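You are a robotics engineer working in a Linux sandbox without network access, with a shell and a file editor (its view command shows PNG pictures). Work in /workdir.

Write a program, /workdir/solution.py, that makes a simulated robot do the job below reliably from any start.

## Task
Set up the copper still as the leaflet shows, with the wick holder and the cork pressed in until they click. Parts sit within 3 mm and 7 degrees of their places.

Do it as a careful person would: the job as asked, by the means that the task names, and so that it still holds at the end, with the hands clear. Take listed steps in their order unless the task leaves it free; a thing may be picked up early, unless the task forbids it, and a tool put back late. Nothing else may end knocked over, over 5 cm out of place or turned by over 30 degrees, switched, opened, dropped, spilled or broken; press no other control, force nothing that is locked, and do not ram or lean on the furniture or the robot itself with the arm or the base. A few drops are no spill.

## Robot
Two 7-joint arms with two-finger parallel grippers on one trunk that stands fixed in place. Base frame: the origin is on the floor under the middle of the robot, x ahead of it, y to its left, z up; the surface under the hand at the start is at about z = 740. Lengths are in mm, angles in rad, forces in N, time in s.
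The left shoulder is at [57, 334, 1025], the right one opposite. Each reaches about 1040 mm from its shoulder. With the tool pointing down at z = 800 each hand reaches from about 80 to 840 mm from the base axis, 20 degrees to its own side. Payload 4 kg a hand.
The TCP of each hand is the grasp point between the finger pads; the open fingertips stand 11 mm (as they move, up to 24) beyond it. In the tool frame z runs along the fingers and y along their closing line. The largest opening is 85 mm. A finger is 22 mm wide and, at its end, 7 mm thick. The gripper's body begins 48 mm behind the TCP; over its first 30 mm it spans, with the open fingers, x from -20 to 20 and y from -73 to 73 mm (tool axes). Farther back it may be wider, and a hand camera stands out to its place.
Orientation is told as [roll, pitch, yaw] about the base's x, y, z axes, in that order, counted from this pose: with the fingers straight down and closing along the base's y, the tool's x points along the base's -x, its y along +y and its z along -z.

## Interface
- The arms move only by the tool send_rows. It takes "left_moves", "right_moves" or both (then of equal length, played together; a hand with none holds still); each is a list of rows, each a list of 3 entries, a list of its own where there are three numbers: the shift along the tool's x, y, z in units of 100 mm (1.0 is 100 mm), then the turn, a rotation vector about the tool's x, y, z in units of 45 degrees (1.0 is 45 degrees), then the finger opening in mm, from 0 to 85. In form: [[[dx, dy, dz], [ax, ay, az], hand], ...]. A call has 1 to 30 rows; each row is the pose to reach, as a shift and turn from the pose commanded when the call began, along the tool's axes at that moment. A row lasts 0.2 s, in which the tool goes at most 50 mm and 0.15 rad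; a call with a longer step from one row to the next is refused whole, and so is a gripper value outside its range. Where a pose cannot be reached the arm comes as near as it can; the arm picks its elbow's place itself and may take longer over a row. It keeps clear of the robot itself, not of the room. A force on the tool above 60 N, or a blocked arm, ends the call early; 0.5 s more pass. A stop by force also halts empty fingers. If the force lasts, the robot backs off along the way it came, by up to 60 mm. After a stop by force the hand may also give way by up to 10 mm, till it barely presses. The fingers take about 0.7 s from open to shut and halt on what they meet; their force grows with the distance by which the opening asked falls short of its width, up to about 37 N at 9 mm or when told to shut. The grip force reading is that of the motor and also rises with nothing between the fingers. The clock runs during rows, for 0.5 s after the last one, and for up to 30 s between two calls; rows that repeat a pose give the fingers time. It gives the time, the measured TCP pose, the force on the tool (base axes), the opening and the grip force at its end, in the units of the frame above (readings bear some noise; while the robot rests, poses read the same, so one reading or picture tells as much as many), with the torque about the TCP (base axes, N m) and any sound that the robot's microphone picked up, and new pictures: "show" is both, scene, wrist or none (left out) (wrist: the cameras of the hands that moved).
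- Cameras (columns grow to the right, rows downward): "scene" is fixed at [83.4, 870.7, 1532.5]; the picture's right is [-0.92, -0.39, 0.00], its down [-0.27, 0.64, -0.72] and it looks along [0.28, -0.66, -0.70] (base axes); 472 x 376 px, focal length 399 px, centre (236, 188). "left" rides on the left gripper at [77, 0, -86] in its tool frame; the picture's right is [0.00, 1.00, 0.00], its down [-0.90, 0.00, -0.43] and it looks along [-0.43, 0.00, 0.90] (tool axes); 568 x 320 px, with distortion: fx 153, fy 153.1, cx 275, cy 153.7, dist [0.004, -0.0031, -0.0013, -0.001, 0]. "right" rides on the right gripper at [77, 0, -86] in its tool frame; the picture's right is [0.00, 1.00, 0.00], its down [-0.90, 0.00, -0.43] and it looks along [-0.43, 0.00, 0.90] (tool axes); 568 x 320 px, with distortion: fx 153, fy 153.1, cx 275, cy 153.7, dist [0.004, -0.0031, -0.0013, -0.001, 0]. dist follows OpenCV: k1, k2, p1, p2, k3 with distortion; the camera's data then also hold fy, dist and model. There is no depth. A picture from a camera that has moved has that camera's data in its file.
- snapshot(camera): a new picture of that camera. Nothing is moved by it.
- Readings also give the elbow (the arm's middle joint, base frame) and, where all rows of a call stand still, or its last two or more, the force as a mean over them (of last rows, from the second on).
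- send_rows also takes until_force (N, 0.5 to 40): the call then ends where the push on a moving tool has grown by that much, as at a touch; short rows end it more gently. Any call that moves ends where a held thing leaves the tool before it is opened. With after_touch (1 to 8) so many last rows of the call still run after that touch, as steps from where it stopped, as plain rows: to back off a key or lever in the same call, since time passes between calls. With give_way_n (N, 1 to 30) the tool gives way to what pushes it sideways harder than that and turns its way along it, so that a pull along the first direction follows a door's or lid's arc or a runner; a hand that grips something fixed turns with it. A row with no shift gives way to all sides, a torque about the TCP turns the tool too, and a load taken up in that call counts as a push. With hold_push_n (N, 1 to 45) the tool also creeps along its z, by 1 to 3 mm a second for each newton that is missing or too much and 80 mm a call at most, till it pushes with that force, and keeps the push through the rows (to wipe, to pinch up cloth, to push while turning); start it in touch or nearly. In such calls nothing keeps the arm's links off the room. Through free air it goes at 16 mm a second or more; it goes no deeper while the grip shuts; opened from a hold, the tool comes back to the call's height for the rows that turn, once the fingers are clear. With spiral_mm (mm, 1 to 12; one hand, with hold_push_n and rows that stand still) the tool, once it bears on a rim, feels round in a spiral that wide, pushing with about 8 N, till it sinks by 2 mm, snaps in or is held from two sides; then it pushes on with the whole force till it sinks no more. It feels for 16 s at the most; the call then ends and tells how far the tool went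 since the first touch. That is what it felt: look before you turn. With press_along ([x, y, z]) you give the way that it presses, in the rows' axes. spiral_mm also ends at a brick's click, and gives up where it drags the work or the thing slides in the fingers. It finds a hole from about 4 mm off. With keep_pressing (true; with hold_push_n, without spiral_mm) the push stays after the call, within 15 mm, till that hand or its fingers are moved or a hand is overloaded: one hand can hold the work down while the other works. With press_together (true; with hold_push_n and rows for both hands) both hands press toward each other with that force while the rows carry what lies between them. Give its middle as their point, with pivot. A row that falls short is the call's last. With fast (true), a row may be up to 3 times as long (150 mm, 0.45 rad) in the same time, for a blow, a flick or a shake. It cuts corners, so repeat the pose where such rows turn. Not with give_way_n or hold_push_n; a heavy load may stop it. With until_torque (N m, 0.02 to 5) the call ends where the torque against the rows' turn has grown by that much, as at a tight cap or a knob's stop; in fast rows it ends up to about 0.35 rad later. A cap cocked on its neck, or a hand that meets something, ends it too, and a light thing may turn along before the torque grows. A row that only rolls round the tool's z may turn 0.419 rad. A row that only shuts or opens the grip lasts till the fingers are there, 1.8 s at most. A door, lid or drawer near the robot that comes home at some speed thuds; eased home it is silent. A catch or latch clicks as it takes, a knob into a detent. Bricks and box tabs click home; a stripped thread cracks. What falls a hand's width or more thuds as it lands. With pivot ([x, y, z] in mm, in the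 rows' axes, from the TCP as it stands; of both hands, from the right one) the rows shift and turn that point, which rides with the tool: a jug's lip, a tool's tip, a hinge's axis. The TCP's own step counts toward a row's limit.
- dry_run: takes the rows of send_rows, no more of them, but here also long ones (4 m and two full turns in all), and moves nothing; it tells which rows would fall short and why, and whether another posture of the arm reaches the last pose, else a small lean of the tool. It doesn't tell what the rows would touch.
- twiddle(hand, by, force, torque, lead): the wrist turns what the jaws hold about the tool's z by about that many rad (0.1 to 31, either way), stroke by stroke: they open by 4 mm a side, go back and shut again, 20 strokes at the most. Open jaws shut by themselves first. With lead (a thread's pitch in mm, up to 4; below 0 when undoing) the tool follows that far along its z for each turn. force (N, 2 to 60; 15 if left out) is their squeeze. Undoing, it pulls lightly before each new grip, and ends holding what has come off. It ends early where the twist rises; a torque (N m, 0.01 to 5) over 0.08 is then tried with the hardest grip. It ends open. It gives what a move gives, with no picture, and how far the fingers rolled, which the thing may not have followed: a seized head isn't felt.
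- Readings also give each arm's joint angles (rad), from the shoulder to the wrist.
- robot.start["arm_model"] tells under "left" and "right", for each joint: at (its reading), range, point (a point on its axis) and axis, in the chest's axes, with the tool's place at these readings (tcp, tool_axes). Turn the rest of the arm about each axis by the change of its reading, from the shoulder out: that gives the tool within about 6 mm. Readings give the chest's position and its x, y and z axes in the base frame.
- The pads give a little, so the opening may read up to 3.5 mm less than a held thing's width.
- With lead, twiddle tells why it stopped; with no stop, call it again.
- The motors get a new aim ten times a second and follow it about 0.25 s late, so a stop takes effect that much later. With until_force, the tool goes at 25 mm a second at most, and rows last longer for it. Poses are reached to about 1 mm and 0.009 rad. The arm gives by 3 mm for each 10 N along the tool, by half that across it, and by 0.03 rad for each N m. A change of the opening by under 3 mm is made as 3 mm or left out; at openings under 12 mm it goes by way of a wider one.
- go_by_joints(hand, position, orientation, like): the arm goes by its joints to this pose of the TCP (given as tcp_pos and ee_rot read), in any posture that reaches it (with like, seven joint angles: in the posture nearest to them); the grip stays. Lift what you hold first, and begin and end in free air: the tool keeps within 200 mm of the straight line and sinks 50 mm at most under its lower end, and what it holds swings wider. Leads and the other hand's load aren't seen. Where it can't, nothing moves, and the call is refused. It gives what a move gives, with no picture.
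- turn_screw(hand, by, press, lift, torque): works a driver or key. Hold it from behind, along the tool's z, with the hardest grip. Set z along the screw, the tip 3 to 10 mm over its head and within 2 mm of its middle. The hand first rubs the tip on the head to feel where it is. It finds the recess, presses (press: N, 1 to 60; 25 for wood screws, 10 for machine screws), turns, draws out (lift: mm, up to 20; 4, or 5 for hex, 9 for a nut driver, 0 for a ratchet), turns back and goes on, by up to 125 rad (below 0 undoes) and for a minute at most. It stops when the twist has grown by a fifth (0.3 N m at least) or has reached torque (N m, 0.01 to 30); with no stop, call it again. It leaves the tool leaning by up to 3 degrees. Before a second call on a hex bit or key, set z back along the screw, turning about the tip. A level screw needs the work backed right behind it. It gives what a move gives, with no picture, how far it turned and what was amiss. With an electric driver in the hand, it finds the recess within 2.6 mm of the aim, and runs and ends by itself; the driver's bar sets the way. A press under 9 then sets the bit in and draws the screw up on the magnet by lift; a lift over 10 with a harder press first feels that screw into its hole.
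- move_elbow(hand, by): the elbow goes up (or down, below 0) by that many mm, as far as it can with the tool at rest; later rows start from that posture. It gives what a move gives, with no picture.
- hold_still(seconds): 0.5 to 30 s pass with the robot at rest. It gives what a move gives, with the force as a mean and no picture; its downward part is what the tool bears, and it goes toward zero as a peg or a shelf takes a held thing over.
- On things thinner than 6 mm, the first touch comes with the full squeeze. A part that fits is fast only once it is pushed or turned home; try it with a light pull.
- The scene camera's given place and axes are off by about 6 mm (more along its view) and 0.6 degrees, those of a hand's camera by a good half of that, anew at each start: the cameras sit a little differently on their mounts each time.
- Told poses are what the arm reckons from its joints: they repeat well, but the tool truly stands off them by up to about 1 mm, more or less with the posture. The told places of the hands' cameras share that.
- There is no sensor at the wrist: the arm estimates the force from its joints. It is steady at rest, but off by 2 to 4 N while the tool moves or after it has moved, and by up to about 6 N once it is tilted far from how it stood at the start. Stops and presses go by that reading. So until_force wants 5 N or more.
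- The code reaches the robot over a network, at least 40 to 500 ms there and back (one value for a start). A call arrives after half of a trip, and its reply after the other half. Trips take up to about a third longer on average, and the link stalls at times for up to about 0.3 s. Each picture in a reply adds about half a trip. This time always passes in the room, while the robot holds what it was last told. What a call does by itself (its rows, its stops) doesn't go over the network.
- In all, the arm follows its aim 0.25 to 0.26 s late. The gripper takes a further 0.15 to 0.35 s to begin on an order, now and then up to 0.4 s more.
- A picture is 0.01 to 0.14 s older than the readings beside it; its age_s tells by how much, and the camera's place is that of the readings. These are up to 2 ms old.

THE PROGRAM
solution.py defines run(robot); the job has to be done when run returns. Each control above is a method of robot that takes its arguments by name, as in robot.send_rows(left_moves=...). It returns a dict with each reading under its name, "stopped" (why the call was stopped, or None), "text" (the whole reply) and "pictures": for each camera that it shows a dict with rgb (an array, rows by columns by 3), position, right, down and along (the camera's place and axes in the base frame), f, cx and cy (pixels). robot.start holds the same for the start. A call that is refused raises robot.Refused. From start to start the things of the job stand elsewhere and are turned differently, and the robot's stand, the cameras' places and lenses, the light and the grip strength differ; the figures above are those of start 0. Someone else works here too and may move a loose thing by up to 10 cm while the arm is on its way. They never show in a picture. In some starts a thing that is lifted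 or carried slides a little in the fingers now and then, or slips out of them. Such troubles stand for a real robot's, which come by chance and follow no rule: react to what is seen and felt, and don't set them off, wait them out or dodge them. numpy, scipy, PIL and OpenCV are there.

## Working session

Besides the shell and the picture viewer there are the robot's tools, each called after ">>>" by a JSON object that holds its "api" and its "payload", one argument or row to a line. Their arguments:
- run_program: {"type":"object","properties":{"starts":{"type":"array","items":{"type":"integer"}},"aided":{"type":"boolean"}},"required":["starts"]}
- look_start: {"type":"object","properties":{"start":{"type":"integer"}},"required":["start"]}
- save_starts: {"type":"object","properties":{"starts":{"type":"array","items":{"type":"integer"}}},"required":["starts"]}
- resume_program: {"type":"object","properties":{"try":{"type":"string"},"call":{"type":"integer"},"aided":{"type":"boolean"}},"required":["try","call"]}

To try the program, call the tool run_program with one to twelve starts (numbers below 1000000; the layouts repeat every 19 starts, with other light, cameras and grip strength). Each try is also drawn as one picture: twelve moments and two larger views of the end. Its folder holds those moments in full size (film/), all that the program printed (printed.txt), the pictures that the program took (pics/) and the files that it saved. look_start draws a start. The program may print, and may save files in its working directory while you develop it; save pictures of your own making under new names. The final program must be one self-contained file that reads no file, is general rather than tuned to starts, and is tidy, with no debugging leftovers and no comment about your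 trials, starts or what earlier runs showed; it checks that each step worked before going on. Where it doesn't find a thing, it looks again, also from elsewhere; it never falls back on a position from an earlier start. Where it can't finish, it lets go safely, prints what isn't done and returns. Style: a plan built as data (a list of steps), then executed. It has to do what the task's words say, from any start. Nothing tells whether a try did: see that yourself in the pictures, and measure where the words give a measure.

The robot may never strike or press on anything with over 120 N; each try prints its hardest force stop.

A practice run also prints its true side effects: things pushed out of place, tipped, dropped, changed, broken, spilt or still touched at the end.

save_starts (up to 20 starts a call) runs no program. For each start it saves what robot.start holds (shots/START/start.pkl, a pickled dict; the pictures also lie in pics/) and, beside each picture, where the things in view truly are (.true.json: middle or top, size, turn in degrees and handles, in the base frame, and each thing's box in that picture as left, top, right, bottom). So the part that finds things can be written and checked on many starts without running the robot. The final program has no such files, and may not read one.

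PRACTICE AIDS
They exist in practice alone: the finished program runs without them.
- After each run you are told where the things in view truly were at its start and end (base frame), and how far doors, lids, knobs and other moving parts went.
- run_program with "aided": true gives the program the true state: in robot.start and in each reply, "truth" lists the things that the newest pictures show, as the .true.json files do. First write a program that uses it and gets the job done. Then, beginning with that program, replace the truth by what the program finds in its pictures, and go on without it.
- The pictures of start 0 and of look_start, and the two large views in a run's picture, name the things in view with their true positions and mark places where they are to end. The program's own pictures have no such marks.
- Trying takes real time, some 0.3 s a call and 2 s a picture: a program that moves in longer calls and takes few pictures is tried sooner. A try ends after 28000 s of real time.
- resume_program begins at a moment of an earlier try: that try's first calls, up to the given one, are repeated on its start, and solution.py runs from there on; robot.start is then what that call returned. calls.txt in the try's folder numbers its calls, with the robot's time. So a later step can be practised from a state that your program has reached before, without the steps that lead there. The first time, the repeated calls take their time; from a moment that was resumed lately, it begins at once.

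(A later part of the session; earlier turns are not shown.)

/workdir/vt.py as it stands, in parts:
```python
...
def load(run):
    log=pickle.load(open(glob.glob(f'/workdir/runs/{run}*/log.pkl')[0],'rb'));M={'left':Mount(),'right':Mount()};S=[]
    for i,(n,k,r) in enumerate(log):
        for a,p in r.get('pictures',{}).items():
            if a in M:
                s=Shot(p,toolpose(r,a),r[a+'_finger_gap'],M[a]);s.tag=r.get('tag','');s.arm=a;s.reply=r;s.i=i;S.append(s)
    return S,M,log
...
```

```bash
cd /workdir; cat src/00_head.py src/10_shape.py src/20_models.py
```

```text
"""Sets up the copper still as its leaflet shows.

Lengths are in mm and angles in rad.  A pose is a 4 x 4 matrix.  The file goes
from shapes, over seeing and moving, to the plan (PLAN) and its execution (run).
"""
import itertools
from dataclasses import dataclass, field

import cv2
import numpy as np
from scipy.optimize import linear_sum_assignment
from scipy.spatial.transform import Rotation

TABLE = 740.0
UP = np.array([0.0, 0.0, 1.0])


# ---------------------------------------------------------------- poses

def unit(v):
    v = np.asarray(v, float)
    return v / np.maximum(np.linalg.norm(v, axis=-1, keepdims=True), 1e-12)


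def wrap(angle, period=2 * np.pi):
    return (angle + period / 2) % period - period / 2


def turn(vector):
    return cv2.Rodrigues(np.asarray(vector, float))[0]


def turn_vector(rotation):
    return Rotation.from_matrix(rotation).as_rotvec()


def pose(position=(0, 0, 0), rotation=None, yaw=0.0):
    result = np.eye(4)
    result[:3, :3] = turn(UP * yaw) if rotation is None else rotation
    result[:3, 3] = position
    return result


def inverse(p):
    return pose(-p[:3, :3].T @ p[:3, 3], p[:3, :3].T)


def carry(p, points):
    return np.asarray(points, float) @ p[:3, :3].T + p[:3, 3]


def shifted(p, by):
    return pose(p[:3, 3] + by, p[:3, :3])


def yaw_of(p):
    return np.arctan2(p[1, 0], p[0, 0])


def tilt_of(p):
    return np.arccos(np.clip(p[2, 2], -1, 1))


def across(axis):
    """Two unit vectors at right angles to the axis and to each other."""
    first = unit(np.cross([0, 1, 0] if abs(axis[1]) < 0.9 else [1, 0, 0], axis))
    return first, np.cross(axis, first)


def tool_axes(yaw, lean=0.0):
    """The tool's axes; with a lean above 0 the fingers point along the yaw."""
    return turn(UP * yaw) @ turn([0, -lean, 0]) @ np.diag([-1.0, 1.0, -1.0])


# ---------------------------------------------------------------- shapes

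GREEN, WOOD, COPPER, BRASS, IRON, STEEL, BLUE, PURPLE, CORK, HOLE = range(10)


@dataclass
class Lathe:
    """A turned surface: rows (radius, height, material of the face that follows),
    outward along the underside, up the outside and inward over the top."""
    rows: list
    origin: tuple = (0, 0, 0)
    axis: tuple = (0, 0, 1)


@dataclass
class Block:
    low: tuple
    high: tuple
    material: int


def rod(start, end, radius, material):
    along = np.subtract(end, start)
    length = np.linalg.norm(along)
    return Lathe([(radius, 0, material), (radius, length, material)], start, along / length)


class Shape:
    """Turned surfaces and blocks in a frame of their own."""

    def __init__(self, *pieces):
        self.lathes = [p for p in pieces if isinstance(p, Lathe)]
        self.blocks = [p for p in pieces if isinstance(p, Block)]
        faces = []
        for lathe in self.lathes:
            axis = unit(lathe.axis)
            for (r0, z0, material), (r1, z1, _) in zip(lathe.rows, lathe.rows[1:]):
                faces.append([*(lathe.origin + axis * z0), *axis, r0, r1 - r0, (z1 - z0) or 2e-3, material])
        faces = np.array(faces).reshape(-1, 10)
        self.base, self.axis = faces[:, :3], faces[:, 3:6]
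        self.radius, self.widening, self.rise = faces[:, 6:9].T
        self.materials = np.r_[faces[:, 9], [b.material for b in self.blocks], -1].astype(int)
        self.points = self._surface(2.5)
        self.middle = (self.points.min(0) + self.points.max(0)) / 2
        self.reach = np.linalg.norm(self.points - self.middle, axis=1).max()

    def _surface(self, step):
        clouds = []
        for base, axis, r, dr, dz in zip(self.base, self.axis, self.radius, self.widening, self.rise):
            e1, e2 = across(axis)
            for s in np.linspace(0, 1, int(np.hypot(dr, dz) / step) + 2):
                a = np.linspace(0, 2 * np.pi, int(6.3 * (r + s * dr) / step) + 1, endpoint=False)[:, None]
                clouds.append(base + axis * s * dz + (r + s * dr) * (np.cos(a) * e1 + np.sin(a) * e2))
        for block in self.blocks:
            ticks = [np.linspace(a, b, int((b - a) / step) + 2) for a, b in zip(block.low, block.high)]
            grid = np.stack(np.meshgrid(*ticks), -1).reshape(-1, 3)
            clouds.append(grid[((grid == block.low) | (grid == block.high)).any(1)])
        cloud = np.vstack(clouds)
        return cloud[np.unique(np.round(cloud / (0.6 * step)), axis=0, return_index=True)[1]]

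    def cast(self, eye, rays):
        """Distance and material where each unit ray first meets the shape (inf and -1 for none)."""
        offset = eye - self.base
        oz, dz = (offset * self.axis).sum(1), rays @ self.axis.T
        slope = self.widening / self.rise
        r0 = self.radius + slope * oz
        a = 1 - dz ** 2 * (1 + slope ** 2)
        b = rays @ offset.T - dz * (oz + slope * r0)
        c = (offset ** 2).sum(1) - oz ** 2 - r0 ** 2
        with np.errstate(all="ignore"):
            root = np.sqrt(b * b - a * c)
            hits = np.full(a.shape, np.inf)
            for t in ((-b - root) / a, (-b + root) / a):
                s = (oz + t * dz) / self.rise
                hits = np.where((s >= 0) & (s <= 1) & (t > 0) & (t < hits), t, hits)
            columns = [hits]
            for block in self.blocks:
                t0, t1 = (block.low - eye) / rays, (block.high - eye) / rays
                enter, leave = np.minimum(t0, t1).max(1), np.maximum(t0, t1).min(1)
                columns.append(np.where((enter <= leave) & (enter > 0), enter, np.inf)[:, None])
        hits = np.hstack(columns)
        distance = hits.min(1)
        return distance, self.materials[np.where(np.isfinite(distance), hits.argmin(1), -1)]

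    def outline(self, eye, step):
        """Points on the creases and the contour that show from the eye, and the lines' ways there."""
        points, ways = [], []

        def line(start, end):
            count = max(1, int(np.linalg.norm(end - start) / step))
            points.append(start + np.outer((np.arange(count) + 0.5) / count, end - start))
            ways.append(np.tile(unit(end - start), (count, 1)))

        for lathe in self.lathes:
            axis = unit(lathe.axis)
            e1, e2 = across(axis)
            rows = np.array(lathe.rows, float)
            local = np.array([e1, e2, axis]) @ (eye - lathe.origin)
            away, bearing = np.hypot(local[0], local[1]) + 1e-9, np.arctan2(local[1], local[0])
            run = unit(np.diff(rows[:, :2], axis=0))
            limit = run[:, 1] * rows[:-1, 0] + run[:, 0] * (local[2] - rows[:-1, 1])
            for i, (r, z, material) in enumerate(rows):
                if r > 0.5 and 0 < i < len(run):
                    a = np.linspace(0, 2 * np.pi, max(8, int(6.3 * r / step)), endpoint=False)
                    facing = [run[k, 1] * away * np.cos(a - bearing) > limit[k] for k in (i - 1, i)]
                    crease = run[i - 1] @ run[i] < 0.75 or rows[i - 1, 2] != material
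                    a = a[(facing[0] | facing[1]) if crease else (facing[0] != facing[1])][:, None]
                    points.append(lathe.origin + axis * z + r * (np.cos(a) * e1 + np.sin(a) * e2))
                    ways.append(np.cos(a) * e2 - np.sin(a) * e1)
                if i < len(run) and run[i, 1] > 0 and abs(limit[i]) < run[i, 1] * away:
                    for side in (-1, 1):
                        a = bearing + side * np.arccos(limit[i] / (run[i, 1] * away))
                        out = np.cos(a) * e1 + np.sin(a) * e2
                        line(*(lathe.origin + axis * h + out * q for q, h, _ in rows[i:i + 2]))
        for block in self.blocks:
            (x0, y0, _), (x1, y1, top) = block.low, block.high
            corners = np.array([[x0, y0, top], [x1, y0, top], [x1, y1, top], [x0, y1, top]], float)
            for i in range(4):
                line(corners[i - 1], corners[i])
        points, ways = np.vstack(points), np.vstack(ways)
        distance = np.linalg.norm(points - eye, axis=1)
        shows = self.cast(eye, unit(points - eye))[0] > distance - 1.5
        return points[shows], ways[shows]


# ---------------------------------------------------------------- the parts

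def turned(*rows):
    return Shape(Lathe(list(rows)))


def thirds(radius, x=0.0, z=0.0):
    return [np.array([x + radius * np.cos(a), radius * np.sin(a), z]) for a in np.radians([90, 210, 330])]


def collar(outer, inner, low, high, material, origin=(0, 0, 0), chamfer=0.0):
    bore = [(inner + chamfer, high, material), (inner, high - chamfer, HOLE)] if chamfer else [(inner, high, material)]
    return Lathe([(outer, low, material), (outer, high, material), *bore, (inner, low, HOLE)], origin)


BOILER_X, COOLER_X = -62.0, 72.0
BOARD = Shape(
    Block((-135, -70, 0), (135, 70, 17.5), WOOD),
    collar(25.7, 23.4, 17.5, 21.5, BRASS, (BOILER_X, 0, 0)),
    collar(20.8, 18.4, 17.5, 21.5, BRASS, (COOLER_X, 0, 0)),
    *[collar(9, 5, 17.5, 32, BRASS, at, 1.5) for at in thirds(52, BOILER_X)],
    *[collar(8.2, 4.6, 17.5, 26, BRASS, at, 1.5) for at in thirds(38, COOLER_X)])
LAMP = turned((0, 0, BRASS), (22, 0, BRASS), (22, 13, BRASS), (20.5, 16, BRASS), (10.2, 19, BRASS),
              (10.2, 27, BRASS), (7, 27, HOLE), (7, 18, HOLE), (0, 18, HOLE))
FLASK = turned((0, 0, BLUE), (17, 0, BLUE), (17, 32, BLUE), (15, 36, BLUE), (9, 42, BLUE), (9, 50, BLUE),
               (5.4, 50, HOLE), (5.4, 30, HOLE), (0, 30, HOLE))
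FUNNEL = turned((0, 0, STEEL), (4, 0, STEEL), (4, 12, STEEL), (17, 24, STEEL), (17, 33, STEEL),
                (15, 33, STEEL), (15, 26, STEEL), (9, 17, STEEL), (0, 13, STEEL))
BOILER = turned((0, 0, COPPER), (38, 0, COPPER), (38, 7, COPPER), (43.5, 7, COPPER), (46.6, 15, COPPER),
                (48.5, 23, COPPER), (49, 31, COPPER), (45.2, 39, COPPER), (39.3, 46, COPPER), (29, 53, BRASS),
                (29, 69, BRASS), (27, 69, BRASS), (26.8, 55.2, BRASS), (22.9, 55.2, COPPER), (0, 55, COPPER))
SIEVE = turned((0, 0, STEEL), (25.5, 0, STEEL), (25.5, 2, STEEL), (6, 2, STEEL), (6, 17, STEEL), (0, 17, STEEL))
COLUMN = turned((19.6, 0, BRASS), (25.5, 0, BRASS), (25.5, 10, BRASS), (29, 10, COPPER), (29, 56, COPPER),
                (27, 56, COPPER), (27, 10, COPPER), (19.6, 10, HOLE), (19.6, 0, HOLE))
BASKET = turned((0, 0, STEEL), (24, 0, HOLE), (24, 23.3, PURPLE), (6, 23.3, HOLE), (6, 46, STEEL), (0, 46, STEEL))
DOME = turned((0, 0, BRASS), (25.5, 0, BRASS), (25.5, 8, BRASS), (29, 8, COPPER), (33.1, 17, COPPER),
              (35, 24, COPPER), (32.3, 30, COPPER), (28, 36, COPPER), (10.4, 46.9, BRASS), (10.4, 60, BRASS),
              (6.6, 60, HOLE), (6.6, 48, HOLE), (0, 48, HOLE))
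CAN = turned((0, 0, COPPER), (20, 0, COPPER), (20, 8, COPPER), (29, 8, COPPER), (29.3, 94, BRASS),
             (26.9, 94, COPPER), (26.9, 10, COPPER), (0, 10, COPPER))
LID = turned((9.4, 0, BRASS), (25.5, 0, BRASS), (25.5, 6, BRASS), (29.5, 6, BRASS), (29.5, 8.5, BRASS),
             (13.8, 8.5, BRASS), (13.8, 19.5, BRASS), (9.4, 19.5, HOLE), (9.4, 0, HOLE))
CORK_SHAPE = turned((0, 0, CORK), (5.5, 0, CORK), (5.5, 8, CORK), (9.5, 8, CORK), (9.5, 21.5, CORK),
                    (3.8, 21.5, CORK), (2.5, 20, HOLE), (0, 20, HOLE))
THERMOMETER = turned((0, 0, STEEL), (2, 0, STEEL), (2, 20, STEEL), (14.6, 20, STEEL), (14.6, 31.7, STEEL),
                     (0, 31.7, STEEL))
```

```bash
cd /workdir; cat src/29_tmp.py src/30_camera.py src/50_hand.py dev/rec.py dev/e4.py
```

```text
PIXEL=0.0
def hand_mask(shot):
    m=np.zeros((shot.height,shot.width),bool);m[178:]=True;m[:2]=True;m[:,:2]=True;m[:,-2:]=True
    return m

# ---------------------------------------------------------------- pictures

@dataclass
class Mount:
    """What has to be added to the told place and axes of a hand camera (in its own axes)."""
    fix: np.ndarray = field(default_factory=lambda: np.eye(4))


class Shot:
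    """A picture of a hand camera, with what is needed to map between it and the room."""

    def __init__(self, picture, tool, gap, mount):
        self.rgb, self.tool, self.gap, self.mount = picture["rgb"], tool, gap, mount
        axes = np.array([picture["right"], picture["down"], picture["along"]], float).T
        self.told = pose(picture["position"], Rotation.from_matrix(axes).as_matrix())
        self.lens = np.array([[picture["f"], 0, picture["cx"]],
                              [0, picture.get("fy", picture["f"]), picture["cy"]], [0, 0, 1]])
        self.dist = np.array(picture.get("dist", np.zeros(5)), float)
        self.height, self.width = self.rgb.shape[:2]
        self.smooth = cv2.GaussianBlur(self.rgb.astype(np.float32), (0, 0), 0.6)
        self.blind = hand_mask(self)

    @property
    def camera(self):
        return self.told @ self.mount.fix

    @property
    def eye(self):
        return self.camera[:3, 3]

    def project(self, points):
        """Pixels of points in the room; points that are not in front land far outside."""
        local = carry(inverse(self.camera), points)
        x, y = np.moveaxis(local[..., :2] / np.maximum(local[..., 2:], 1e-3), -1, 0)
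        k1, k2, p1, p2, _ = self.dist
        r2 = np.minimum(x * x + y * y, 6.0)
        gain = 1 + k1 * r2 + k2 * r2 * r2
        x, y = np.clip(x, -9, 9), np.clip(y, -9, 9)
        bent = np.stack([x * gain + 2 * p1 * x * y + p2 * (r2 + 2 * x * x),
                         y * gain + 2 * p2 * x * y + p1 * (r2 + 2 * y * y)], -1)
        return np.where(local[..., 2:] > 5, bent * self.lens.diagonal()[:2] + self.lens[:2, 2] - PIXEL, -1e3)

    def rays(self, pixels):
        flat = cv2.undistortPoints(np.reshape(pixels, (-1, 1, 2)) + PIXEL, self.lens, self.dist)[:, 0]
        return unit(np.c_[flat, np.ones(len(flat))]) @ self.camera[:3, :3].T

    def sees(self, pixels):
        u, v = np.moveaxis(np.round(pixels).astype(int), -1, 0)
        inside = (u >= 0) & (u < self.width) & (v >= 0) & (v < self.height)
        return inside & ~self.blind[np.where(inside, v, 0), np.where(inside, u, 0)]


def sample(image, pixels, how=cv2.INTER_LINEAR):
    return cv2.remap(image, pixels.astype(np.float32), None, how, borderMode=cv2.BORDER_REPLICATE)


# ---------------------------------------------------------------- fitting shapes to edges

def edges_near(shot, shape, place, spread, hiders=()):
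    """For the shape's outline in one picture: its points in the room, their normals in the picture,
    how far along these the likeliest edge lies (pixels), and how much to trust each."""
    eye = carry(inverse(place), shot.eye)
    step = 2.0 * np.linalg.norm(eye - shape.middle) / shot.lens[0, 0]
    points, ways = shape.outline(eye, max(step, shape.reach / 60))
    points, ways = carry(place, points), ways @ place[:3, :3].T
    pixels = shot.project(points)
    keep = shot.sees(pixels)
    for other, other_place in hiders:
        local, eye = carry(inverse(other_place), points), carry(inverse(other_place), shot.eye)
        keep &= other.cast(eye, unit(local - eye))[0] > np.linalg.norm(local - eye, axis=1) - 1.5
    points, ways, pixels = points[keep], ways[keep], pixels[keep]
    if not len(points):
        return points, pixels, np.zeros(0), np.zeros(0)
    normals = unit(shot.project(points + 0.1 * ways) - pixels)[:, ::-1] * [1, -1]
    offsets = np.arange(-2.5 * spread - 1, 2.5 * spread + 1.01, 0.25)
    colours = sample(shot.smooth, pixels[:, None] + offsets[:, None] * normals[:, None], cv2.INTER_CUBIC)
    slope = np.linalg.norm(colours[:, 4:] - colours[:, :-4], axis=2)
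    before, here, after = slope[:, :-2], slope[:, 1:-1], slope[:, 2:]
    peak = (here >= before) & (here > after)
    found = offsets[3:-3] + 0.125 * (after - before) / np.maximum(2 * here - before - after, 1e-3)
    level = 6 + 0.1 * colours[:, 3:-3].mean(2)
    strength = here ** 2 / (here ** 2 + level ** 2)
    liking = peak * strength * np.exp(-0.5 * (found / spread) ** 2)
    best = np.arange(len(points)), liking.argmax(1)
    return points, normals, np.where(peak[best], found[best], 0), (peak * strength)[best]


def moved(place, motion, centre):
    """The pose after a shift motion[:3] and a turn motion[3:] about the centre."""
    rotation = turn(motion[3:])
    return pose(centre + rotation @ (place[:3, 3] - centre) + motion[:3], rotation @ place[:3, :3])


def pixel_rates(shot, points, normals, centre):
    """How fast each point moves along its normal with the six parts of a motion about the centre."""
    here = shot.project(points)
    rates = np.stack([((shot.project(points + 0.01 * e) - here) * normals).sum(1) * 100 for e in np.eye(3)], 1)
    return np.hstack([rates, np.cross(points - centre, rates)])


# ---------------------------------------------------------------- arms

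class Trouble(Exception):
    """A step did not go as it should."""


class Chain:
    """An arm's joints, to foresee the postures that rows lead to."""

    def __init__(self, model, chest):
        self.rest, self.limits = np.array(model["at"]), np.array(model["range"])
        self.points, self.axes = np.array(model["point"]) + chest, unit(model["axis"])
        self.tool = pose(np.array(model["tcp"]) + chest, np.array(model["tool_axes"]).T)

    def forward(self, joints):
        """The tool's pose, and a point on each joint's axis with that axis."""
        rotation, shift, points, axes = np.eye(3), np.zeros(3), [], []
        for point, axis, angle in zip(self.points, self.axes, joints - self.rest):
            points.append(rotation @ point + shift)
            axes.append(rotation @ axis)
            rotation = rotation @ turn(axis * angle)
            shift = points[-1] - rotation @ point
        return pose(shift, rotation) @ self.tool, np.array(points), np.array(axes)

    def step(self, joints, goal):
        """The least change of the joints that brings the tool to a goal close by, and what it misses."""
        for _ in range(6):
            tool, points, axes = self.forward(joints)
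            miss = np.r_[(goal[:3, 3] - tool[:3, 3]) / 300, cv2.Rodrigues(goal[:3, :3] @ tool[:3, :3].T)[0][:, 0]]
            if np.linalg.norm(miss) < 2e-3:
                break
            rates = np.vstack([np.cross(axes, tool[:3, 3] - points).T / 300, axes.T])
            joints = joints + rates.T @ np.linalg.solve(rates @ rates.T + 1e-4 * np.eye(6), miss)
        return joints, 300 * np.linalg.norm(miss)

    def leeway(self, joints):
        """The least angle that is left to any joint's end, a stretched elbow counting as one."""
        return min((joints - self.limits[:, 0]).min(), (self.limits[:, 1] - joints).min(), joints[3] - 0.2)


def between(start, goal, pace, swing=0.14):
    """Evenly spaced poses after the start up to the goal, at most a pace and a swing apart."""
    shift, spin = goal[:3, 3] - start[:3, 3], turn_vector(goal[:3, :3] @ start[:3, :3].T)
    count = max(1, int(np.ceil(max(np.linalg.norm(shift) / pace, np.linalg.norm(spin) / swing))))
    return [pose(start[:3, 3] + shift * s, turn(spin * s) @ start[:3, :3])
            for s in np.arange(1, count + 1) / count]


class Link:
    """The robot, and the newest of its readings."""

    def __init__(self, robot):
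        self.robot, self.readings = robot, robot.start

    def call(self, control, **arguments):
        try:
            reply = getattr(self.robot, control)(**arguments)
        except self.robot.Refused as reason:
            raise Trouble(f"{control} was refused: {reason}") from reason
        if "left_tcp_pos" in reply:
            self.readings = reply
        return reply


class Hand:
    def __init__(self, link, name):
        self.link, self.name, self.mount = link, name, Mount()
        self.side = 1 if name == "left" else -1
        self.chain = Chain(link.readings["arm_model"][name], np.array(link.readings["chest position"]))
        self.aim, self.opening = self.pose, 85.0
        self.load = None

    def reading(self, what):
        return np.array(self.link.readings[f"{self.name}_{what}"], float)

    @property
    def pose(self):
        return pose(self.reading("tcp_pos"),
                    Rotation.from_euler("xyz", self.reading("ee_rot")).as_matrix() @ tool_axes(0))

    @property
    def gap(self):
        return float(self.reading("finger_gap"))

    def rows(self, poses):
        steps = [inverse(self.aim) @ p for p in poses]
        return [[(s[:3, 3] / 100).tolist(), (turn_vector(s[:3, :3]) / (np.pi / 4)).tolist(), float(self.opening)]
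                for s in steps]

    def send(self, poses, **options):
        """One call of rows.  Returns the reply; "done" in it tells that no stop or limit cut it short."""
        reply = self.link.call("send_rows", **{f"{self.name}_moves": self.rows(poses)}, **options)
        reply["done"] = not reply["stopped"] and "out of reach" not in reply["text"]
        self.aim = poses[-1] if reply["done"] and "hold_push_n" not in options else self.pose
        return reply

    def go(self, *way, pace=45.0, **options):
        """Straight from pose to pose."""
        poses = [p for a, b in zip((self.aim, *way), way) for p in between(a, b, pace)]
        for first in range(0, len(poses), 21):
            reply = self.send(poses[first:first + 21], **options)
            if not reply["done"]:
                break
        return reply

    def grip(self, opening):
        self.opening = opening
        return self.send([self.aim])

    def look(self):
        reply = self.link.call("snapshot", camera=self.name)
        return Shot(reply["pictures"][self.name], self.pose, self.gap, self.mount)


import pickle as _pk, time as _time
class Rec:
    """records all calls"""
    def __init__(s,robot):
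        s._r=robot;s.start=robot.start;s.Refused=robot.Refused;s.log=[('start',{},robot.start)];s.tag=''
    def __getattr__(s,n):
        f=getattr(s._r,n)
        def g(**kw):
            t=_time.time();r=f(**kw);r['real']=_time.time()-t;r['tag']=s.tag
            if 'left_tcp_pos' not in r:
                last=[x[2] for x in s.log if 'left_tcp_pos' in x[2]][-1]
                s.log.append((n,kw,{**{k:v for k,v in last.items() if k.startswith(('left_','right_','t'))},**r,'noread':1}))
            else: s.log.append((n,kw,r))
            return r
        return g
    def save(s): _pk.dump(s.log,open('log.pkl','wb'))
def tipz(g): return 11+np.sqrt(57.15**2-(g/2-4.9)**2)-43
def T(x,y,z,yaw,lean=0): return pose([x,y,z],tool_axes(yaw,lean))
def extra(r): return [l[:200] for l in r['text'].split('\n') if not l.startswith(('left_','right_','chest','t:')) and 'joints allow' not in l]
def go(h,*w,**k):
    r=h.go(*w,**k)
    if not r['done'] or extra(r): print('!!',h.link.robot.tag,r['stopped'],extra(r))
    return r
def view(h,target,dist,yaw,lean,off):
    R=tool_axes(yaw,lean+off);d=turn(UP*yaw)@np.array([np.sin(lean),0,-np.cos(lean)])
    P=pose(np.array(target)-d*dist-R@[77,0,-86.],R);z=max(900,P[2,3],h.aim[2,3])
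    go(h,shifted(h.aim,UP*(z-h.aim[2,3])),shifted(P,UP*(z-P[2,3])),P);h.look()
def inspect(h,o,name,x,y,yaw,width,tip,depth,show=(0.0,)):
    rec=h.link.robot;rec.tag=name;z=TABLE+tip+tipz(width)
    h.opening=min(85,width+18)
    go(h,shifted(h.aim,UP*(930-h.aim[2,3])),T(x,y,930,yaw),T(x,y,z+25,yaw));h.look()
    P=T(x,y,z,yaw);go(h,P,pace=12)
    e=[(h.pose[:3,3]-P[:3,3]).round(1)]
    r=h.grip(0);print(name,e,'gap',h.gap,r[h.name+'_grasp_force'],h.reading('force'),extra(r))
    go(h,shifted(P,UP*25),pace=10);go(h,shifted(P,UP*(930-z)));rec.tag=name+'_hand';h.look()
    s=h.side;dy=110*(s>0);rec.tag=name+'_side'
    go(h,T(430,s*100+dy,1010,s*1.57),T(430,s*35+dy,985+depth,s*1.57));o.look()
    go(h,T(430,s*35+dy,1015+depth,s*1.57,-0.45));o.look()
    print('   ',h.gap,h.reading('force'))
    go(h,T(430,s*100+dy,1010,s*1.57),T(x,y,930,yaw),shifted(P,UP*15));go(h,shifted(P,UP*0.3),pace=5)
    h.grip(min(85,width+14));go(h,shifted(P,UP*20),pace=10)
def run(robot):
    rec=Rec(robot);link=Link(rec);L,R=Hand(link,'left'),Hand(link,'right')
    try:
        go(L,T(380,400,1000,1.0))
        go(R,T(450,-100,920,-0.8));rec.tag='board'
        for yaw,lean in((-0.3,0.3),(0.0,0.7),(-1.5,0.2),(-3.0,0.0),(-4.0,0.5)): view(R,[531,70,756],190,yaw,lean,-0.3)
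        for n,t in [('cork',[349,117,760]),('thermo',[402,48,770]),('funnel',[389,-20,773]),('tripod',[440,-145,832]),('can',[479,-247,834]),('coil',[262,-265,784]),('pipe',[578,-160,830])]:
            rec.tag=n;y=-1.0 if n!='coil' else 0.0
            if n=='cork': go(R,T(450,-50,920,-2.5),T(450,-50,920,-1.0))
            view(R,t,120 if n!='coil' else 170,y,0.1,-0.1)
            if n!='coil': view(R,t,160,y,0.6,-0.5)
        view(R,[578,-160,810],200,-0.1,0.9,-0.6)
        rec.tag='lid'
        view(R,[467,-378,750],180,-1.57,0.3,-0.3)
        go(R,T(430,-50,950,-1.57),T(430,80,925,-1.57,-1.2))
        rec.tag='gripper'
        for yaw,g in((1.57,85),(1.57,20),(0.1,85)):
            L.opening=g;go(L,T(430,300,930,yaw));R.look()
        for a in [('boiler',491,336,1.5,58,55,30),('column',383,351,1.0,58,32,20),('dome',296,514,1.0,21,48,35),('basket',434,524,1.0,12,28,25),('lamp',465,602,1.5,44,5,10),('ring',627,577,2.62,7,2,0)]:
            inspect(L,R,*a)
        go(R,T(430,-100,1000,-1.57))
        rec.tag='gripper';R.opening=40;go(R,T(430,-190,930,-0.1))
        go(L,T(430,250,950,1.57),T(430,30,925,1.57,-1.2));L.look()
        for a in [('can',479,-247,-1.5,59,72,45),('tripod',439,-152,-1.7,56,82,50)]:
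            inspect(R,L,*a)
    finally: rec.save()
```

```bash
cd /workdir; cat vt.py gfit.py t3.py t4.py fake.py
```

```text
import pickle,glob,sys,time
import numpy as np
np.set_printoptions(precision=2,suppress=True,linewidth=160)
for f in sorted(glob.glob('/workdir/src/[0-4]*.py')): exec(compile(open(f).read(),f,'exec'))
def toolpose(r,n): return pose(r[n+'_tcp_pos'],Rotation.from_euler('xyz',r[n+'_ee_rot']).as_matrix()@np.diag([-1.,1,-1]))
def load(run):
    log=pickle.load(open(glob.glob(f'/workdir/runs/{run}*/log.pkl')[0],'rb'));M={'left':Mount(),'right':Mount()};S=[]
    for i,(n,k,r) in enumerate(log):
        for a,p in r.get('pictures',{}).items():
            if a in M:
                s=Shot(p,toolpose(r,a),r[a+'_finger_gap'],M[a]);s.tag=r.get('tag','');s.arm=a;s.reply=r;s.i=i;S.append(s)
    return S,M,log
def overlay(shot,items,centre=None,size=60,out=420,gain=1.0):
    c=shot.project(carry(items[0][1],items[0][0].middle) if centre is None else np.array(centre,float))
    k=out/size;A=np.array([[k,0,out/2-k*c[0]],[0,k,out/2-k*c[1]]])
    im=cv2.warpAffine(shot.rgb[...,::-1],A,(out,out),flags=cv2.INTER_CUBIC)
    im=np.clip(255*(im/255.)**0.75*gain,0,255).astype('u1')
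    for sh,pl in items:
        e=carry(inverse(pl),shot.eye)
        P,_=sh.outline(e,np.linalg.norm(e-sh.middle)/153/k*7)
        for u,v in shot.project(carry(pl,P))@A[:,:2].T+A[:,2]:
            if abs(u)<5000 and abs(v)<5000: cv2.circle(im,(int(u*8),int(v*8)),7,(255,255,0),-1,cv2.LINE_AA,3)
    return im
def sheet(ims,cols,name='a'):
    ims=list(ims)
    while len(ims)%cols: ims.append(ims[0]*0)
    cv2.imwrite(f'/workdir/v/{name}.png',np.vstack([np.hstack(ims[j:j+cols]) for j in range(0,len(ims),cols)]))
# dev tool: joint fit of shape parameters, pose and mounts
from vt import *
import vt
def tagged(shape_fn,par,names,place,shot,P):
    # numeric sensitivity of outline to parameters: signed normal distance to the perturbed outline
    out=[];px=shot.project(P[0]);e=carry(inverse(place),shot.eye)
    from scipy.spatial import cKDTree
    res=[]
    for sh in [shape_fn]+names:
        Q,W=sh.outline(e,0.5);res.append((carry(place,Q),W@place[:3,:3].T))
    for Q,W in res:
        d,i=cKDTree(Q).query(P[0]);q=shot.project(Q[i]);n=unit(shot.project(Q[i]+0.1*W[i])-q)[:,::-1]*[1,-1]
        cs=(n*P[1]).sum(1);v=((q-px)*n).sum(1)*np.sign(cs);v[(d>0.6)|(abs(cs)<0.9)]=np.nan;out.append(v)
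    return np.nan_to_num((np.array(out[1:])-out[0]).T/0.1) if names else np.zeros((len(px),0))
def gfit(fn,par,free,sets,dofs=(0,1),mounts=(),spreads=(3,2,1.5,1,1,.7,.7),prior=2.0,verbose=True):
    # sets: list of [place, shots, dofs?, hiders?]
    par=dict(par);p0=dict(par)
    for sp in spreads:
        sh=fn(**par);alts=[fn(**{**par,k:par[k]+0.1}) for k in free]
        N=len(free)+6*len(sets)+6*len(mounts);H=np.eye(N)*1e-3;g=np.zeros(N);rr=[]
        for k,n in enumerate(free): H[k,k]+=1/prior**2;g[k]+=(p0[n]-par[n])/prior**2
        for j,st in enumerate(sets):
            o=len(free)+6*j
            for d in range(6):
                if d not in (st[2] if len(st)>2 else dofs): H[o+d,o+d]+=1e12
            for s in st[1]:
                P=edges_near(s,sh,st[0],sp,st[3] if len(st)>3 else ())
                if not len(P[0]): continue
                J=np.zeros((len(P[0]),N));J[:,:len(free)]=np.clip(tagged(sh,par,alts,st[0],s,P),-4,4) if free else 0
                J[:,o:o+6]=pixel_rates(s,P[0],P[1],st[0][:3,3])
                for m,M in enumerate(mounts):
                    if M is s.mount:
                        r=pixel_rates(s,P[0],P[1],s.eye);C=s.camera[:3,:3];a=len(free)+6*len(sets)+6*m
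                        J[:,a:a+6]=-np.hstack([r[:,:3]@C,r[:,3:]@C])
                w=P[3]**2/(1+(P[2]/(0.6*sp))**2);H+=J.T@(J*w[:,None]);g+=J.T@(w*P[2]);rr.append(np.sqrt((w*P[2]**2).sum()/w.sum()))
        x=np.linalg.solve(H,g)
        for k,n in enumerate(free): par[n]+=x[k]
        for j,st in enumerate(sets): st[0]=moved(st[0],x[len(free)+6*j:][:6],st[0][:3,3])
        for m,M in enumerate(mounts):
            y=x[len(free)+6*len(sets)+6*m:][:6];M.fix=M.fix@pose(y[:3],turn(y[3:]))
    if verbose:
        sd=np.sqrt(np.diag(np.linalg.inv(H)))
        print(' '.join(f'{n}={par[n]:.2f}({sd[k]:.1f})' for k,n in enumerate(free)),'rms',np.mean(rr).round(2))
        for st in sets: print('  ',st[0][:3,3],np.degrees([yaw_of(st[0]),tilt_of(st[0])]))
        for M in mounts: print('   mount',M.fix[:3,3],np.degrees(turn_vector(M.fix[:3,:3])))
    return par
from gfit import *
fL=pickle.load(open('fixL0.pkl','rb'));fR=pickle.load(open('fixR0.pkl','rb'))
A=[]
for r in('005','006','007'):
    S,M,log=load(r);M['left'].fix=fL;M['right'].fix=fR
    A.append([s for s in S if not(r=='005' and s.arm=='right')])
def tipz(g): return 11+np.sqrt(57.15**2-(g/2-4.9)**2)-43
B,C=BRASS,COPPER
def lathe(rows):
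    names=[];par={}
    def fn(**p):
        return Shape(Lathe([tuple(p.get(v,par.get(v)) if isinstance(v,str) else v for v in row[:2])+(row[2],) for row in rows]))
    return fn
D={
'lamp':([(0,0,B),(22,0,B),(22,'a',B),('b','c',B),('n','d',B),('n',27,B),('e',27,B),('i',25.8,HOLE),('i',19,HOLE),(0,19,HOLE)],dict(a=11,b=19,c=15,n=9.5,d=19,e=7,i=5.5),[465,602],44,5),
'boiler':([(0,0,C),('f',0,C),('f','a',C),('g','a',C),('b',15,C),('c',23,C),(49,31,C),('d',39,C),('e',46,C),(29,'h',B),(29,69,B),('i',69,B),('j',67.5,B),('j','k',B),('l','k',HOLE),('l',53,HOLE),(0,53,HOLE)],dict(f=34,a=6,g=38,b=45,c=48,d=47,e=41,h=54,i=27.5,j=26.5,k=57,l=22),[491,336],58,55),
'column':([(0,0,B),('f',0,B),('f','a',B),(29,'a',C),(29,56,C),('i',56,C),('i','k',C),('l','k',HOLE),(0,'k',HOLE)],dict(f=26,a=8,i=26.5,k=10,l=19),[383,351],58,32),
'dome':([(0,0,B),('f',0,B),('f','a',B),('g','a',C),('b',17,C),(35,24,C),('c',30,C),('d',36,C),('n','h',B),('n',60,B),('e',60,B),('i',58.8,HOLE),('i',50,HOLE),(0,50,HOLE)],dict(f=26,a=8,g=29,b=33.5,c=33,d=27,n=10.3,h=46,e=7,i=5.8),[296,514],21,48),
'basket':([(0,0,STEEL),(24,0,STEEL),(24,'a',PURPLE),('n','a',STEEL),('n',46,STEEL),(0,46,STEEL)],dict(a=23,n=6),[434,524],12,28),
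'plate':([(0,0,STEEL),(26,0,STEEL),(26,'a',STEEL),('n','a',STEEL),('n',17,STEEL),(0,17,STEEL)],dict(a=2,n=6),[300,328],12,4),
'can':([(0,0,C),('f',0,C),('f','a',C),(29,'a',C),(29,'h',B),(29.5,'h',B),(29.5,94,B),('e',94,B),('i',92.5,C),('i',10,C),(0,10,C)],dict(f=20,a=6,h=89,e=27.5,i=26.5),[479,-247],59,72),
'flask':([(0,0,BLUE),(17,0,BLUE),(17,'a',BLUE),('n','b',BLUE),('n',50,BLUE),('i',50,HOLE),('i',40,HOLE),(0,40,HOLE)],dict(a=33,n=8,b=42,i=5),[217,224],0,0),
'funnel':([(0,0,STEEL),(4,0,STEEL),(4,12,STEEL),(17,'a',STEEL),(17,33,STEEL),('i',33,STEEL),('i','a',STEEL),(2,13,STEEL)],dict(a=25,i=15),[389,-20],0,0),
'cork':([(0,0,CORK),(5.5,0,CORK),(5.5,'a',CORK),('n','a',CORK),('n','h',CORK),('e','h',CORK),('i',20,HOLE),(0,20,HOLE)],dict(a=8,n=10,h=22,e=4,i=2.5),[349,115],0,0),
'thermo':([(0,0,STEEL),(2,0,STEEL),(2,20,STEEL),('n',20,STEEL),('n','h',STEEL),(0,'h',STEEL)],dict(n=15,h=32),[399,45],0,0),
'lid':([(0,0,B),(26,0,B),(26,'a',B),('r','a',B),('r','b',B),('n','b',B),('n','h',B),('i','h',HOLE),('i',8,HOLE),(0,8,HOLE)],dict(a=5,r=29.5,b=9,n=13,h=20,i=9),[467,-382],0,0),
}
ims=[]
for name in sys.argv[1:]:
    rows,par,xy,w,tip=D[name];fn=lathe(rows)
    table=[s for s in A[0]+A[2] if s.tag==name]
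    if name=='lid': table+=[A[2][16]]
    st=[[pose([*xy,740]),table,(0,1) if name in('cork','thermo','lid') else (0,1,2)]]
    for s in A[2]:
        if s.tag in(name+'_hand',name+'_side'):
            h=s.arm if s.tag.endswith('hand') else {'left':'right','right':'left'}[s.arm]
            st.append([toolpose(s.reply,h)@pose([0,0,tip+tipz(w)],tool_axes(0)),[s],(0,1,2)])
    print(name)
    gfit(fn,par,[],st,spreads=(4,3,2,1.5),verbose=False)
    par=gfit(fn,par,list(par),st,spreads=(3,2,2,1.5,1.5,1,1,.7))
    sh=fn(**par);pairs=[(s,t[0]) for t in st for s in t[1]]
    for s,pl in (pairs[1:2]+pairs[-2:] if len(st)>1 else pairs[:2]):
        ims.append(overlay(s,[(sh,pl)],None,2.6*sh.reach*153/np.linalg.norm(s.eye-carry(pl,sh.middle))*1.15,300))
sheet(ims,6)
import sys;sys.argv=sys.argv[:1]
exec(open('t3.py').read().split("D={")[0])
def plane(s,o,ex,ey,xr,yr,k=4):
    X,Y=np.meshgrid(np.arange(*xr,1/k),np.arange(yr[1],yr[0],-1/k))
    im=sample(s.rgb[...,::-1].copy(),s.project(np.array(o)+X[...,None]*ex+Y[...,None]*np.array(ey)),cv2.INTER_CUBIC)
    im=(255*(im/255.)**.6).astype('u1')
    for x in range(int(np.ceil(xr[0]/10))*10,xr[1],10):
        u=int((x-xr[0])*k);cv2.line(im,(u,0),(u,12 if x%50==0 else 6),(255,255,255))
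        for y in range(int(np.ceil(yr[0]/10))*10,yr[1],10): cv2.circle(im,(u,int((yr[1]-y)*k)),1,(255,255,0) if x and y else (0,0,255),-1)
    return im
def pad(ims):
    H=max(i.shape[0] for i in ims);return np.hstack([np.pad(i,((0,H-i.shape[0]),(0,4),(0,0))) for i in ims])
def stack(rows,name='a'):
    W=max(r.shape[1] for r in rows);cv2.imwrite(f'v/{name}.png',np.vstack([np.pad(r,((0,4),(0,W-r.shape[1]),(0,0))) for r in rows]))
def e(deg): return np.array([np.cos(np.radians(deg)),np.sin(np.radians(deg)),0])
if __name__=='__main__':
    S=A[2];w=[s for s in A[0] if s.tag=='plate'][1];lg=[s for s in A[0] if s.tag=='leg']
    rg=[s for s in A[0] if s.tag=='ring']
    stack([pad([plane(S[20],[580,-161,740],e(-84),UP,(-95,140),(0,100)),plane(S[17],[262,-265,760],e(9),e(99),(-70,70),(-30,30),5)]),
      pad([plane(w,[299,284,749],e(0),e(90),(-25,25),(-25,25),8),plane(rg[1],[605,539,752],e(-30),e(60),(-65,65),(-65,65),3),plane(S[27],[275,203,740],e(0),UP,(-30,30),(0,90),4),plane(lg[1],[275,203,740],e(0),UP,(-30,30),(0,90),4),plane(S[13],[439,-152,832],e(-7),e(83),(-45,45),(-45,45),4)])])
import pickle,numpy as np
G={}
def make(start,file='solution.py'):
    import types,sys
    m=types.ModuleType('sol');sys.modules['sol']=m;exec(compile(open(file).read(),file,'exec'),m.__dict__)
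    s=pickle.load(open(f'/workdir/shots/{start}/start.pkl','rb'))
    class Fake:
        class Refused(Exception): pass
        def __init__(f):
            f.start=s;f.r=dict(s);f.ch={n:m.Chain(s['arm_model'][n],np.array(s['chest position'])) for n in('left','right')};f.q={n:f.ch[n].rest.copy() for n in f.ch};f.aim={n:f.ch[n].tool for n in f.ch}
        def send_rows(f,**k):
            for n in f.ch:
                if n+'_moves' not in k: continue
                A=f.aim[n];lw=9;ey=0
                for d,a,g in k[n+'_moves']:
                    P=A@m.pose(np.array(d)*100,m.turn(np.array(a)*np.pi/4));f.q[n],miss=f.ch[n].step(f.q[n],P);lw=min(lw,f.ch[n].leeway(f.q[n])-miss/10);ey=min(ey,f.ch[n].forward(f.q[n])[1][3,1])
                if lw<0.08 or ey<-395: print('LEEWAY',n,round(lw,2),round(ey),P[:3,3].round(),f.q[n].round(2))
                f.aim[n]=P;f.r=dict(f.r);f.r.update({n+'_tcp_pos':P[:3,3].tolist(),n+'_ee_rot':m.Rotation.from_matrix(P[:3,:3]@m.tool_axes(0)).as_euler('xyz').tolist(),n+'_finger_gap':g,n+'_joint angles':f.q[n].tolist()})
            return dict(f.r)
        def snapshot(f,camera): return {'pictures':s['pictures'],'text':''}
    return m,Fake()
if __name__=='__main__':
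    import os,sys
    m,f=make(int(sys.argv[1]));os.chdir('/tmp');m.run(f)
```

View /workdir/start0/pics/000_scene.png

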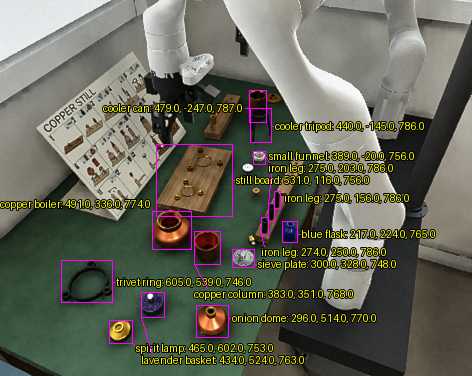

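```bash
cd /workdir; ls runs runs/007_start0 shots/0 shots/0/pics v pics | head -90; python3 - <<'E'
import json,glob,pickle
f=glob.glob('shots/0/pics/*.true.json');print(f)
print(open(f[0]).read()[:2500])
s=pickle.load(open('shots/0/start.pkl','rb'));print(s.keys());print(s['arm_model']['left'])
E
```

```text
pics:

runs:
002_start0
003_start0
004_start0
005_start0
006_start0
007_start0

runs/007_start0:
calls.txt
film
film.png
log.pkl
pics
printed.txt
solution.py

shots/0:
pics
start.pkl

shots/0/pics:
000_left.json
000_left.png
000_left.true.json
000_right.json
000_right.png
000_right.true.json
000_scene.json
000_scene.png
000_scene.true.json

v:
a.png
b.png
leaf0.png
leaf1.png
leaf2.png
m0.png
m1.png
s0_left.png
s0_right.png
s0_scene.png
['shots/0/pics/000_scene.true.json', 'shots/0/pics/000_right.true.json', 'shots/0/pics/000_left.true.json']
{"time_s": 0.0, "things": [{"name": "still board", "centre": [531.0, 116.0, 756.0], "size": [270.0, 140.0, 32.0], "yaw": 97.0, "tilt": 0, "foot_top_z": [740.0, 772.0], "box": [156, 144, 232, 216]}, {"name": "spirit lamp", "centre": [465.0, 602.0, 753.0], "size": [44.0, 44.0, 27.0], "yaw": 108.0, "tilt": 0, "foot_top_z": [740.0, 767.0], "box": [109, 320, 132, 343]}, {"name": "iron leg", "centre": [274.0, 250.0, 786.0], "size": [15.0, 15.0, 64.0], "yaw": -90.0, "tilt": 0, "foot_top_z": [754.0, 818.0], "box": [261, 217, 268, 234]}, {"name": "iron leg", "centre": [275.0, 203.0, 786.0], "size": [15.0, 15.0, 64.0], "yaw": -90.0, "tilt": 0, "foot_top_z": [754.0, 818.0], "box": [268, 203, 274, 221]}, {"name": "iron leg", "centre": [275.0, 156.0, 786.0], "size": [15.0, 15.0, 64.0], "yaw": -90.0, "tilt": 0, "foot_top_z": [754.0, 818.0], "box": [274, 191, 280, 208]}, {"name": "trivet ring", "centre": [605.0, 539.0, 746.0], "size": [109.0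, 106.0, 12.0], "yaw": -30.0, "tilt": 0, "foot_top_z": [740.0, 752.0], "handles": [[627.0, 577.0, 746.0]], "box": [61, 260, 112, 302]}, {"name": "copper boiler", "centre": [491.0, 336.0, 774.0], "size": [98.0, 98.0, 69.0], "yaw": 95.0, "tilt": 0, "foot_top_z": [740.0, 809.0], "handles": [[491.0, 336.0, 801.0]], "box": [152, 211, 191, 249]}, {"name": "sieve plate", "centre": [300.0, 328.0, 748.0], "size": [52.0, 52.0, 17.0], "yaw": 86.0, "tilt": 0, "foot_top_z": [740.0, 757.0], "box": [232, 249, 254, 267]}, {"name": "copper column", "centre": [383.0, 351.0, 768.0], "size": [58.0, 58.0, 56.0], "yaw": 27.0, "tilt": 0, "foot_top_z": [740.0, 796.0], "box": [194, 231, 220, 264]}, {"name": "lavender basket", "centre": [434.0, 524.0, 763.0], "size": [48.0, 48.0, 46.0], "yaw": 78.0, "tilt": 0, "foot_top_z": [740.0, 786.0], "box": [141, 292, 164, 317]}, {"name": "onion dome", "centre": [296.0, 514.0, 770.0], "size": [70.0, 70.0, 60.0], "yaw": -18.0, "tilt": 0, "foot_top_z": [740.0, 800.0], "handles": [[296.0, 514.0, 793.0]], "box": [196, 305, 228, 337]}, {"name": "blue flask", "centre": [217.0, 224.0, 765.0], "size": [34.0, 34.0, 50.0], "yaw": -180.0, "tilt": 0, "foot_top_z": [740.0, 790.0], "box": [282, 221, 297, 242]}, {"name": "small funnel", "centre": [389.0, -20.0, 756.0], "size": [34.0, 34.0, 33.0], "yaw": 124.0, "tilt": 0, "foot_top_z": [740.0, 773.0], "box": [253, 151, 265, 164]}, {"name": "cooler tripod", "centre": [440.0, -145.0, 786.0], "size": [75.0, 70.0, 92.0], "yaw": -7.0, "tilt": 0, "foot_top_z": [740.0, 832.0], "handles": [[439
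dict_keys(['stopped', 'text', 't', 'left_tcp_pos', 'left_ee_rot', 'left_force', 'left_torque', 'left_finger_gap', 'left_grasp_force', 'left_joint angles', 'left_elbow', 'right_tcp_pos', 'right_ee_rot', 'right_force', 'right_torque', 'right_finger_gap', 'right_grasp_force', 'right_joint angles', 'right_elbow', 'chest position', 'chest axes', 'pictures', 'arm_model'])
{'at': [-0.59219, 0.48555, -1.1301, 1.54549, 0.44331, 1.39312, 2.56895], 'range': [[-3.05433, 3.05433], [-2.19911, 2.19911], [-3.05433, 3.05433], [0.03491, 2.53073], [-3.05433, 3.05433], [-2.04204, 2.04204], [-3.05433, 3.05433]], 'point': [[60.0, 330.0, -128.4], [57.0, 334.5, 0.0], [134.9, 394.6, 186.1], [213.7, 444.3, 374.8], [383.4, 328.1, 340.7], [471.0, 271.4, 322.0], [470.9, 271.3, 154.5]], 'axis': [[0.0, 0.0, -1.0], [-0.5582, 0.8297, 0.0], [0.3873, 0.2606, 0.8844], [0.4256, 0.8004, -0.4222], [0.8274, -0.5331, -0.1767], [0.5417, 0.8406, 0.0001], [0.0001, 0.0, -1.0]], 'slides': [False, False, False, False, False, False, False], 'tcp': [470.9, 271.3, 12.5], 'tool_axes': [[-1.0, -0.0003, -0.0001], [-0.0003, 1.0, 0.0], [0.0001, 0.0, -1.0]]}
```

View /workdir/v/leaf0.png

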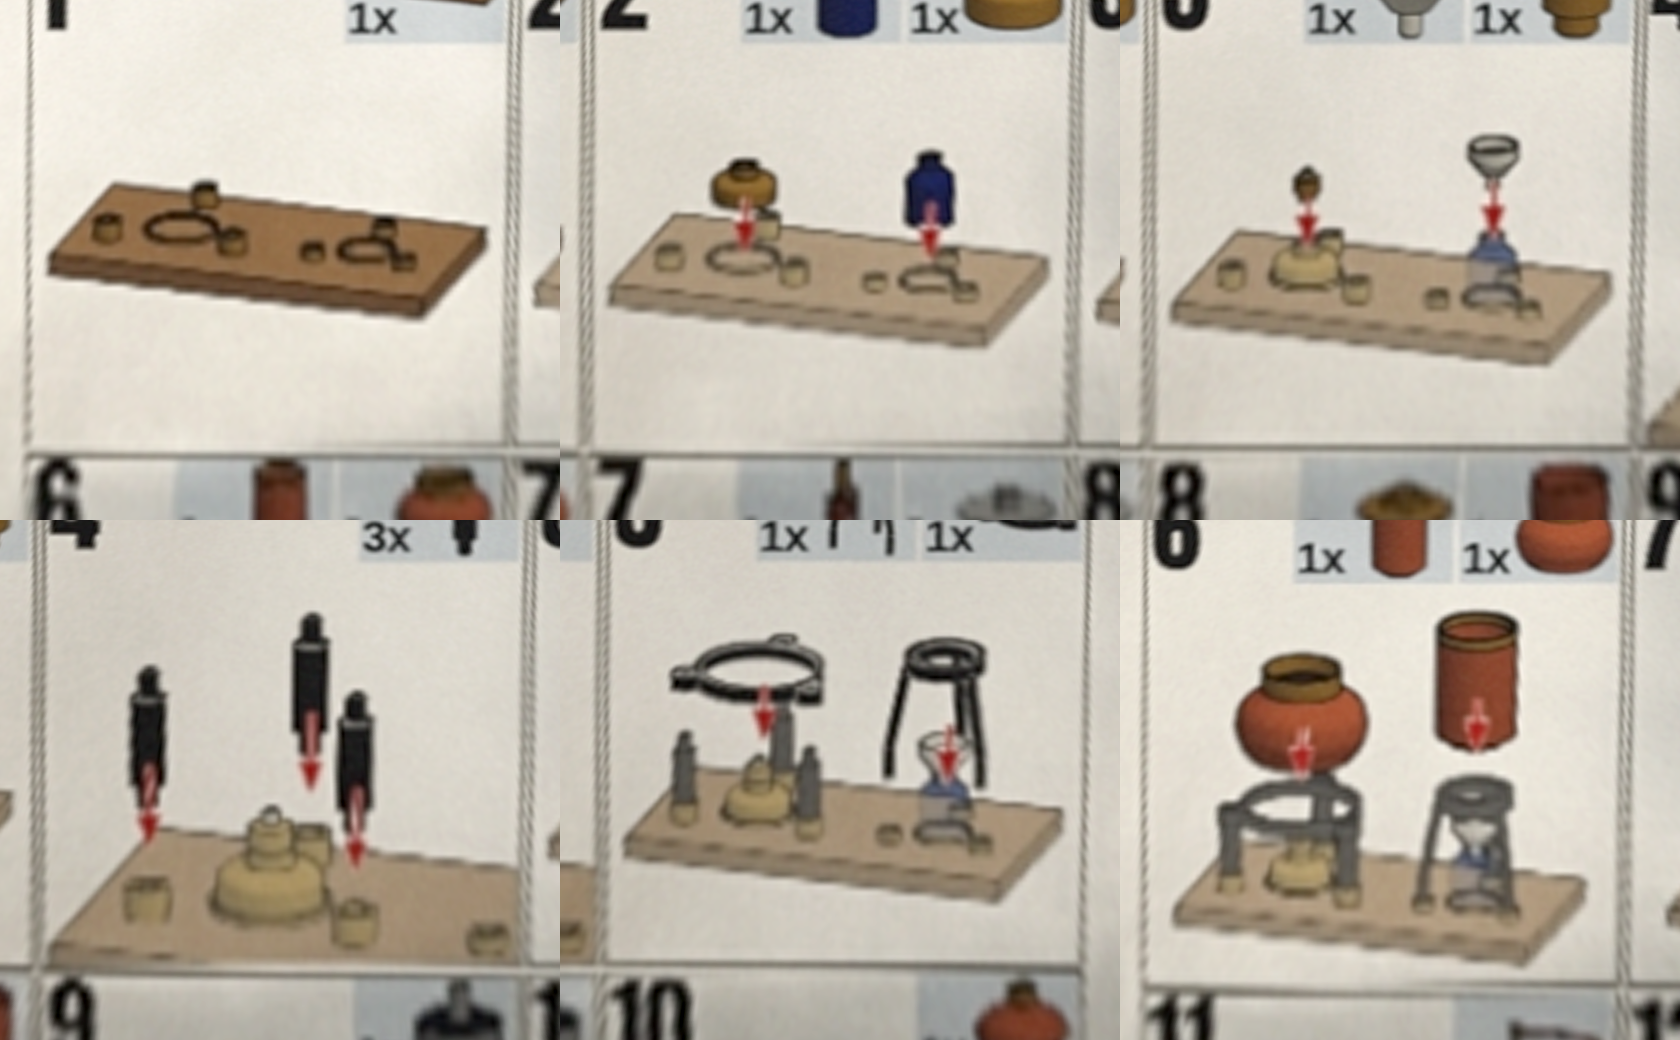

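```bash
cd /workdir; cat > lay.py <<'E'
import json,glob,pickle,numpy as np,cv2
def truth(k):
    T={}
    for f in sorted(glob.glob(f'/workdir/shots/{k}/pics/*.true.json')):
        for t in json.load(open(f))['things']:
            T[(t['name'],round(t['centre'][0]),round(t['centre'][1]))]=t
    return list(T.values())
if __name__=='__main__':
  ims=[]
  for k in range(19):
    im=np.full((300,440,3),255,'u1');S=0.33
    P=lambda x,y:(int(220-y*S),int(330-x*S))
    for t in truth(k):
        x,y,z=t['centre'];a=np.radians(t['yaw']);w,h=t['size'][:2]
        c=[P(x+np.cos(a)*i*w/2-np.sin(a)*j*h/2,y+np.sin(a)*i*w/2+np.cos(a)*j*h/2) for i,j in((1,1),(1,-1),(-1,-1),(-1,1))]
        cv2.polylines(im,[np.array(c)],True,(0,0,255) if t['tilt']>20 else (0,0,0));cv2.putText(im,t['name'].split()[-1][:3],P(x,y),0,0.35,(255,0,0))
    cv2.putText(im,str(k),(4,20),0,0.7,(0,100,0));cv2.circle(im,P(57,334),3,(0,128,0));cv2.circle(im,P(57,-334),3,(0,128,0));im[:,0]=0;im[0]=0
    ims.append(im)
  ims.append(im*0)
  cv2.imwrite('v/lay.png',np.vstack([np.hstack(ims[j:j+4]) for j in range(0,20,4)]))
E
python3 lay.py
```

```text
(no output)
```

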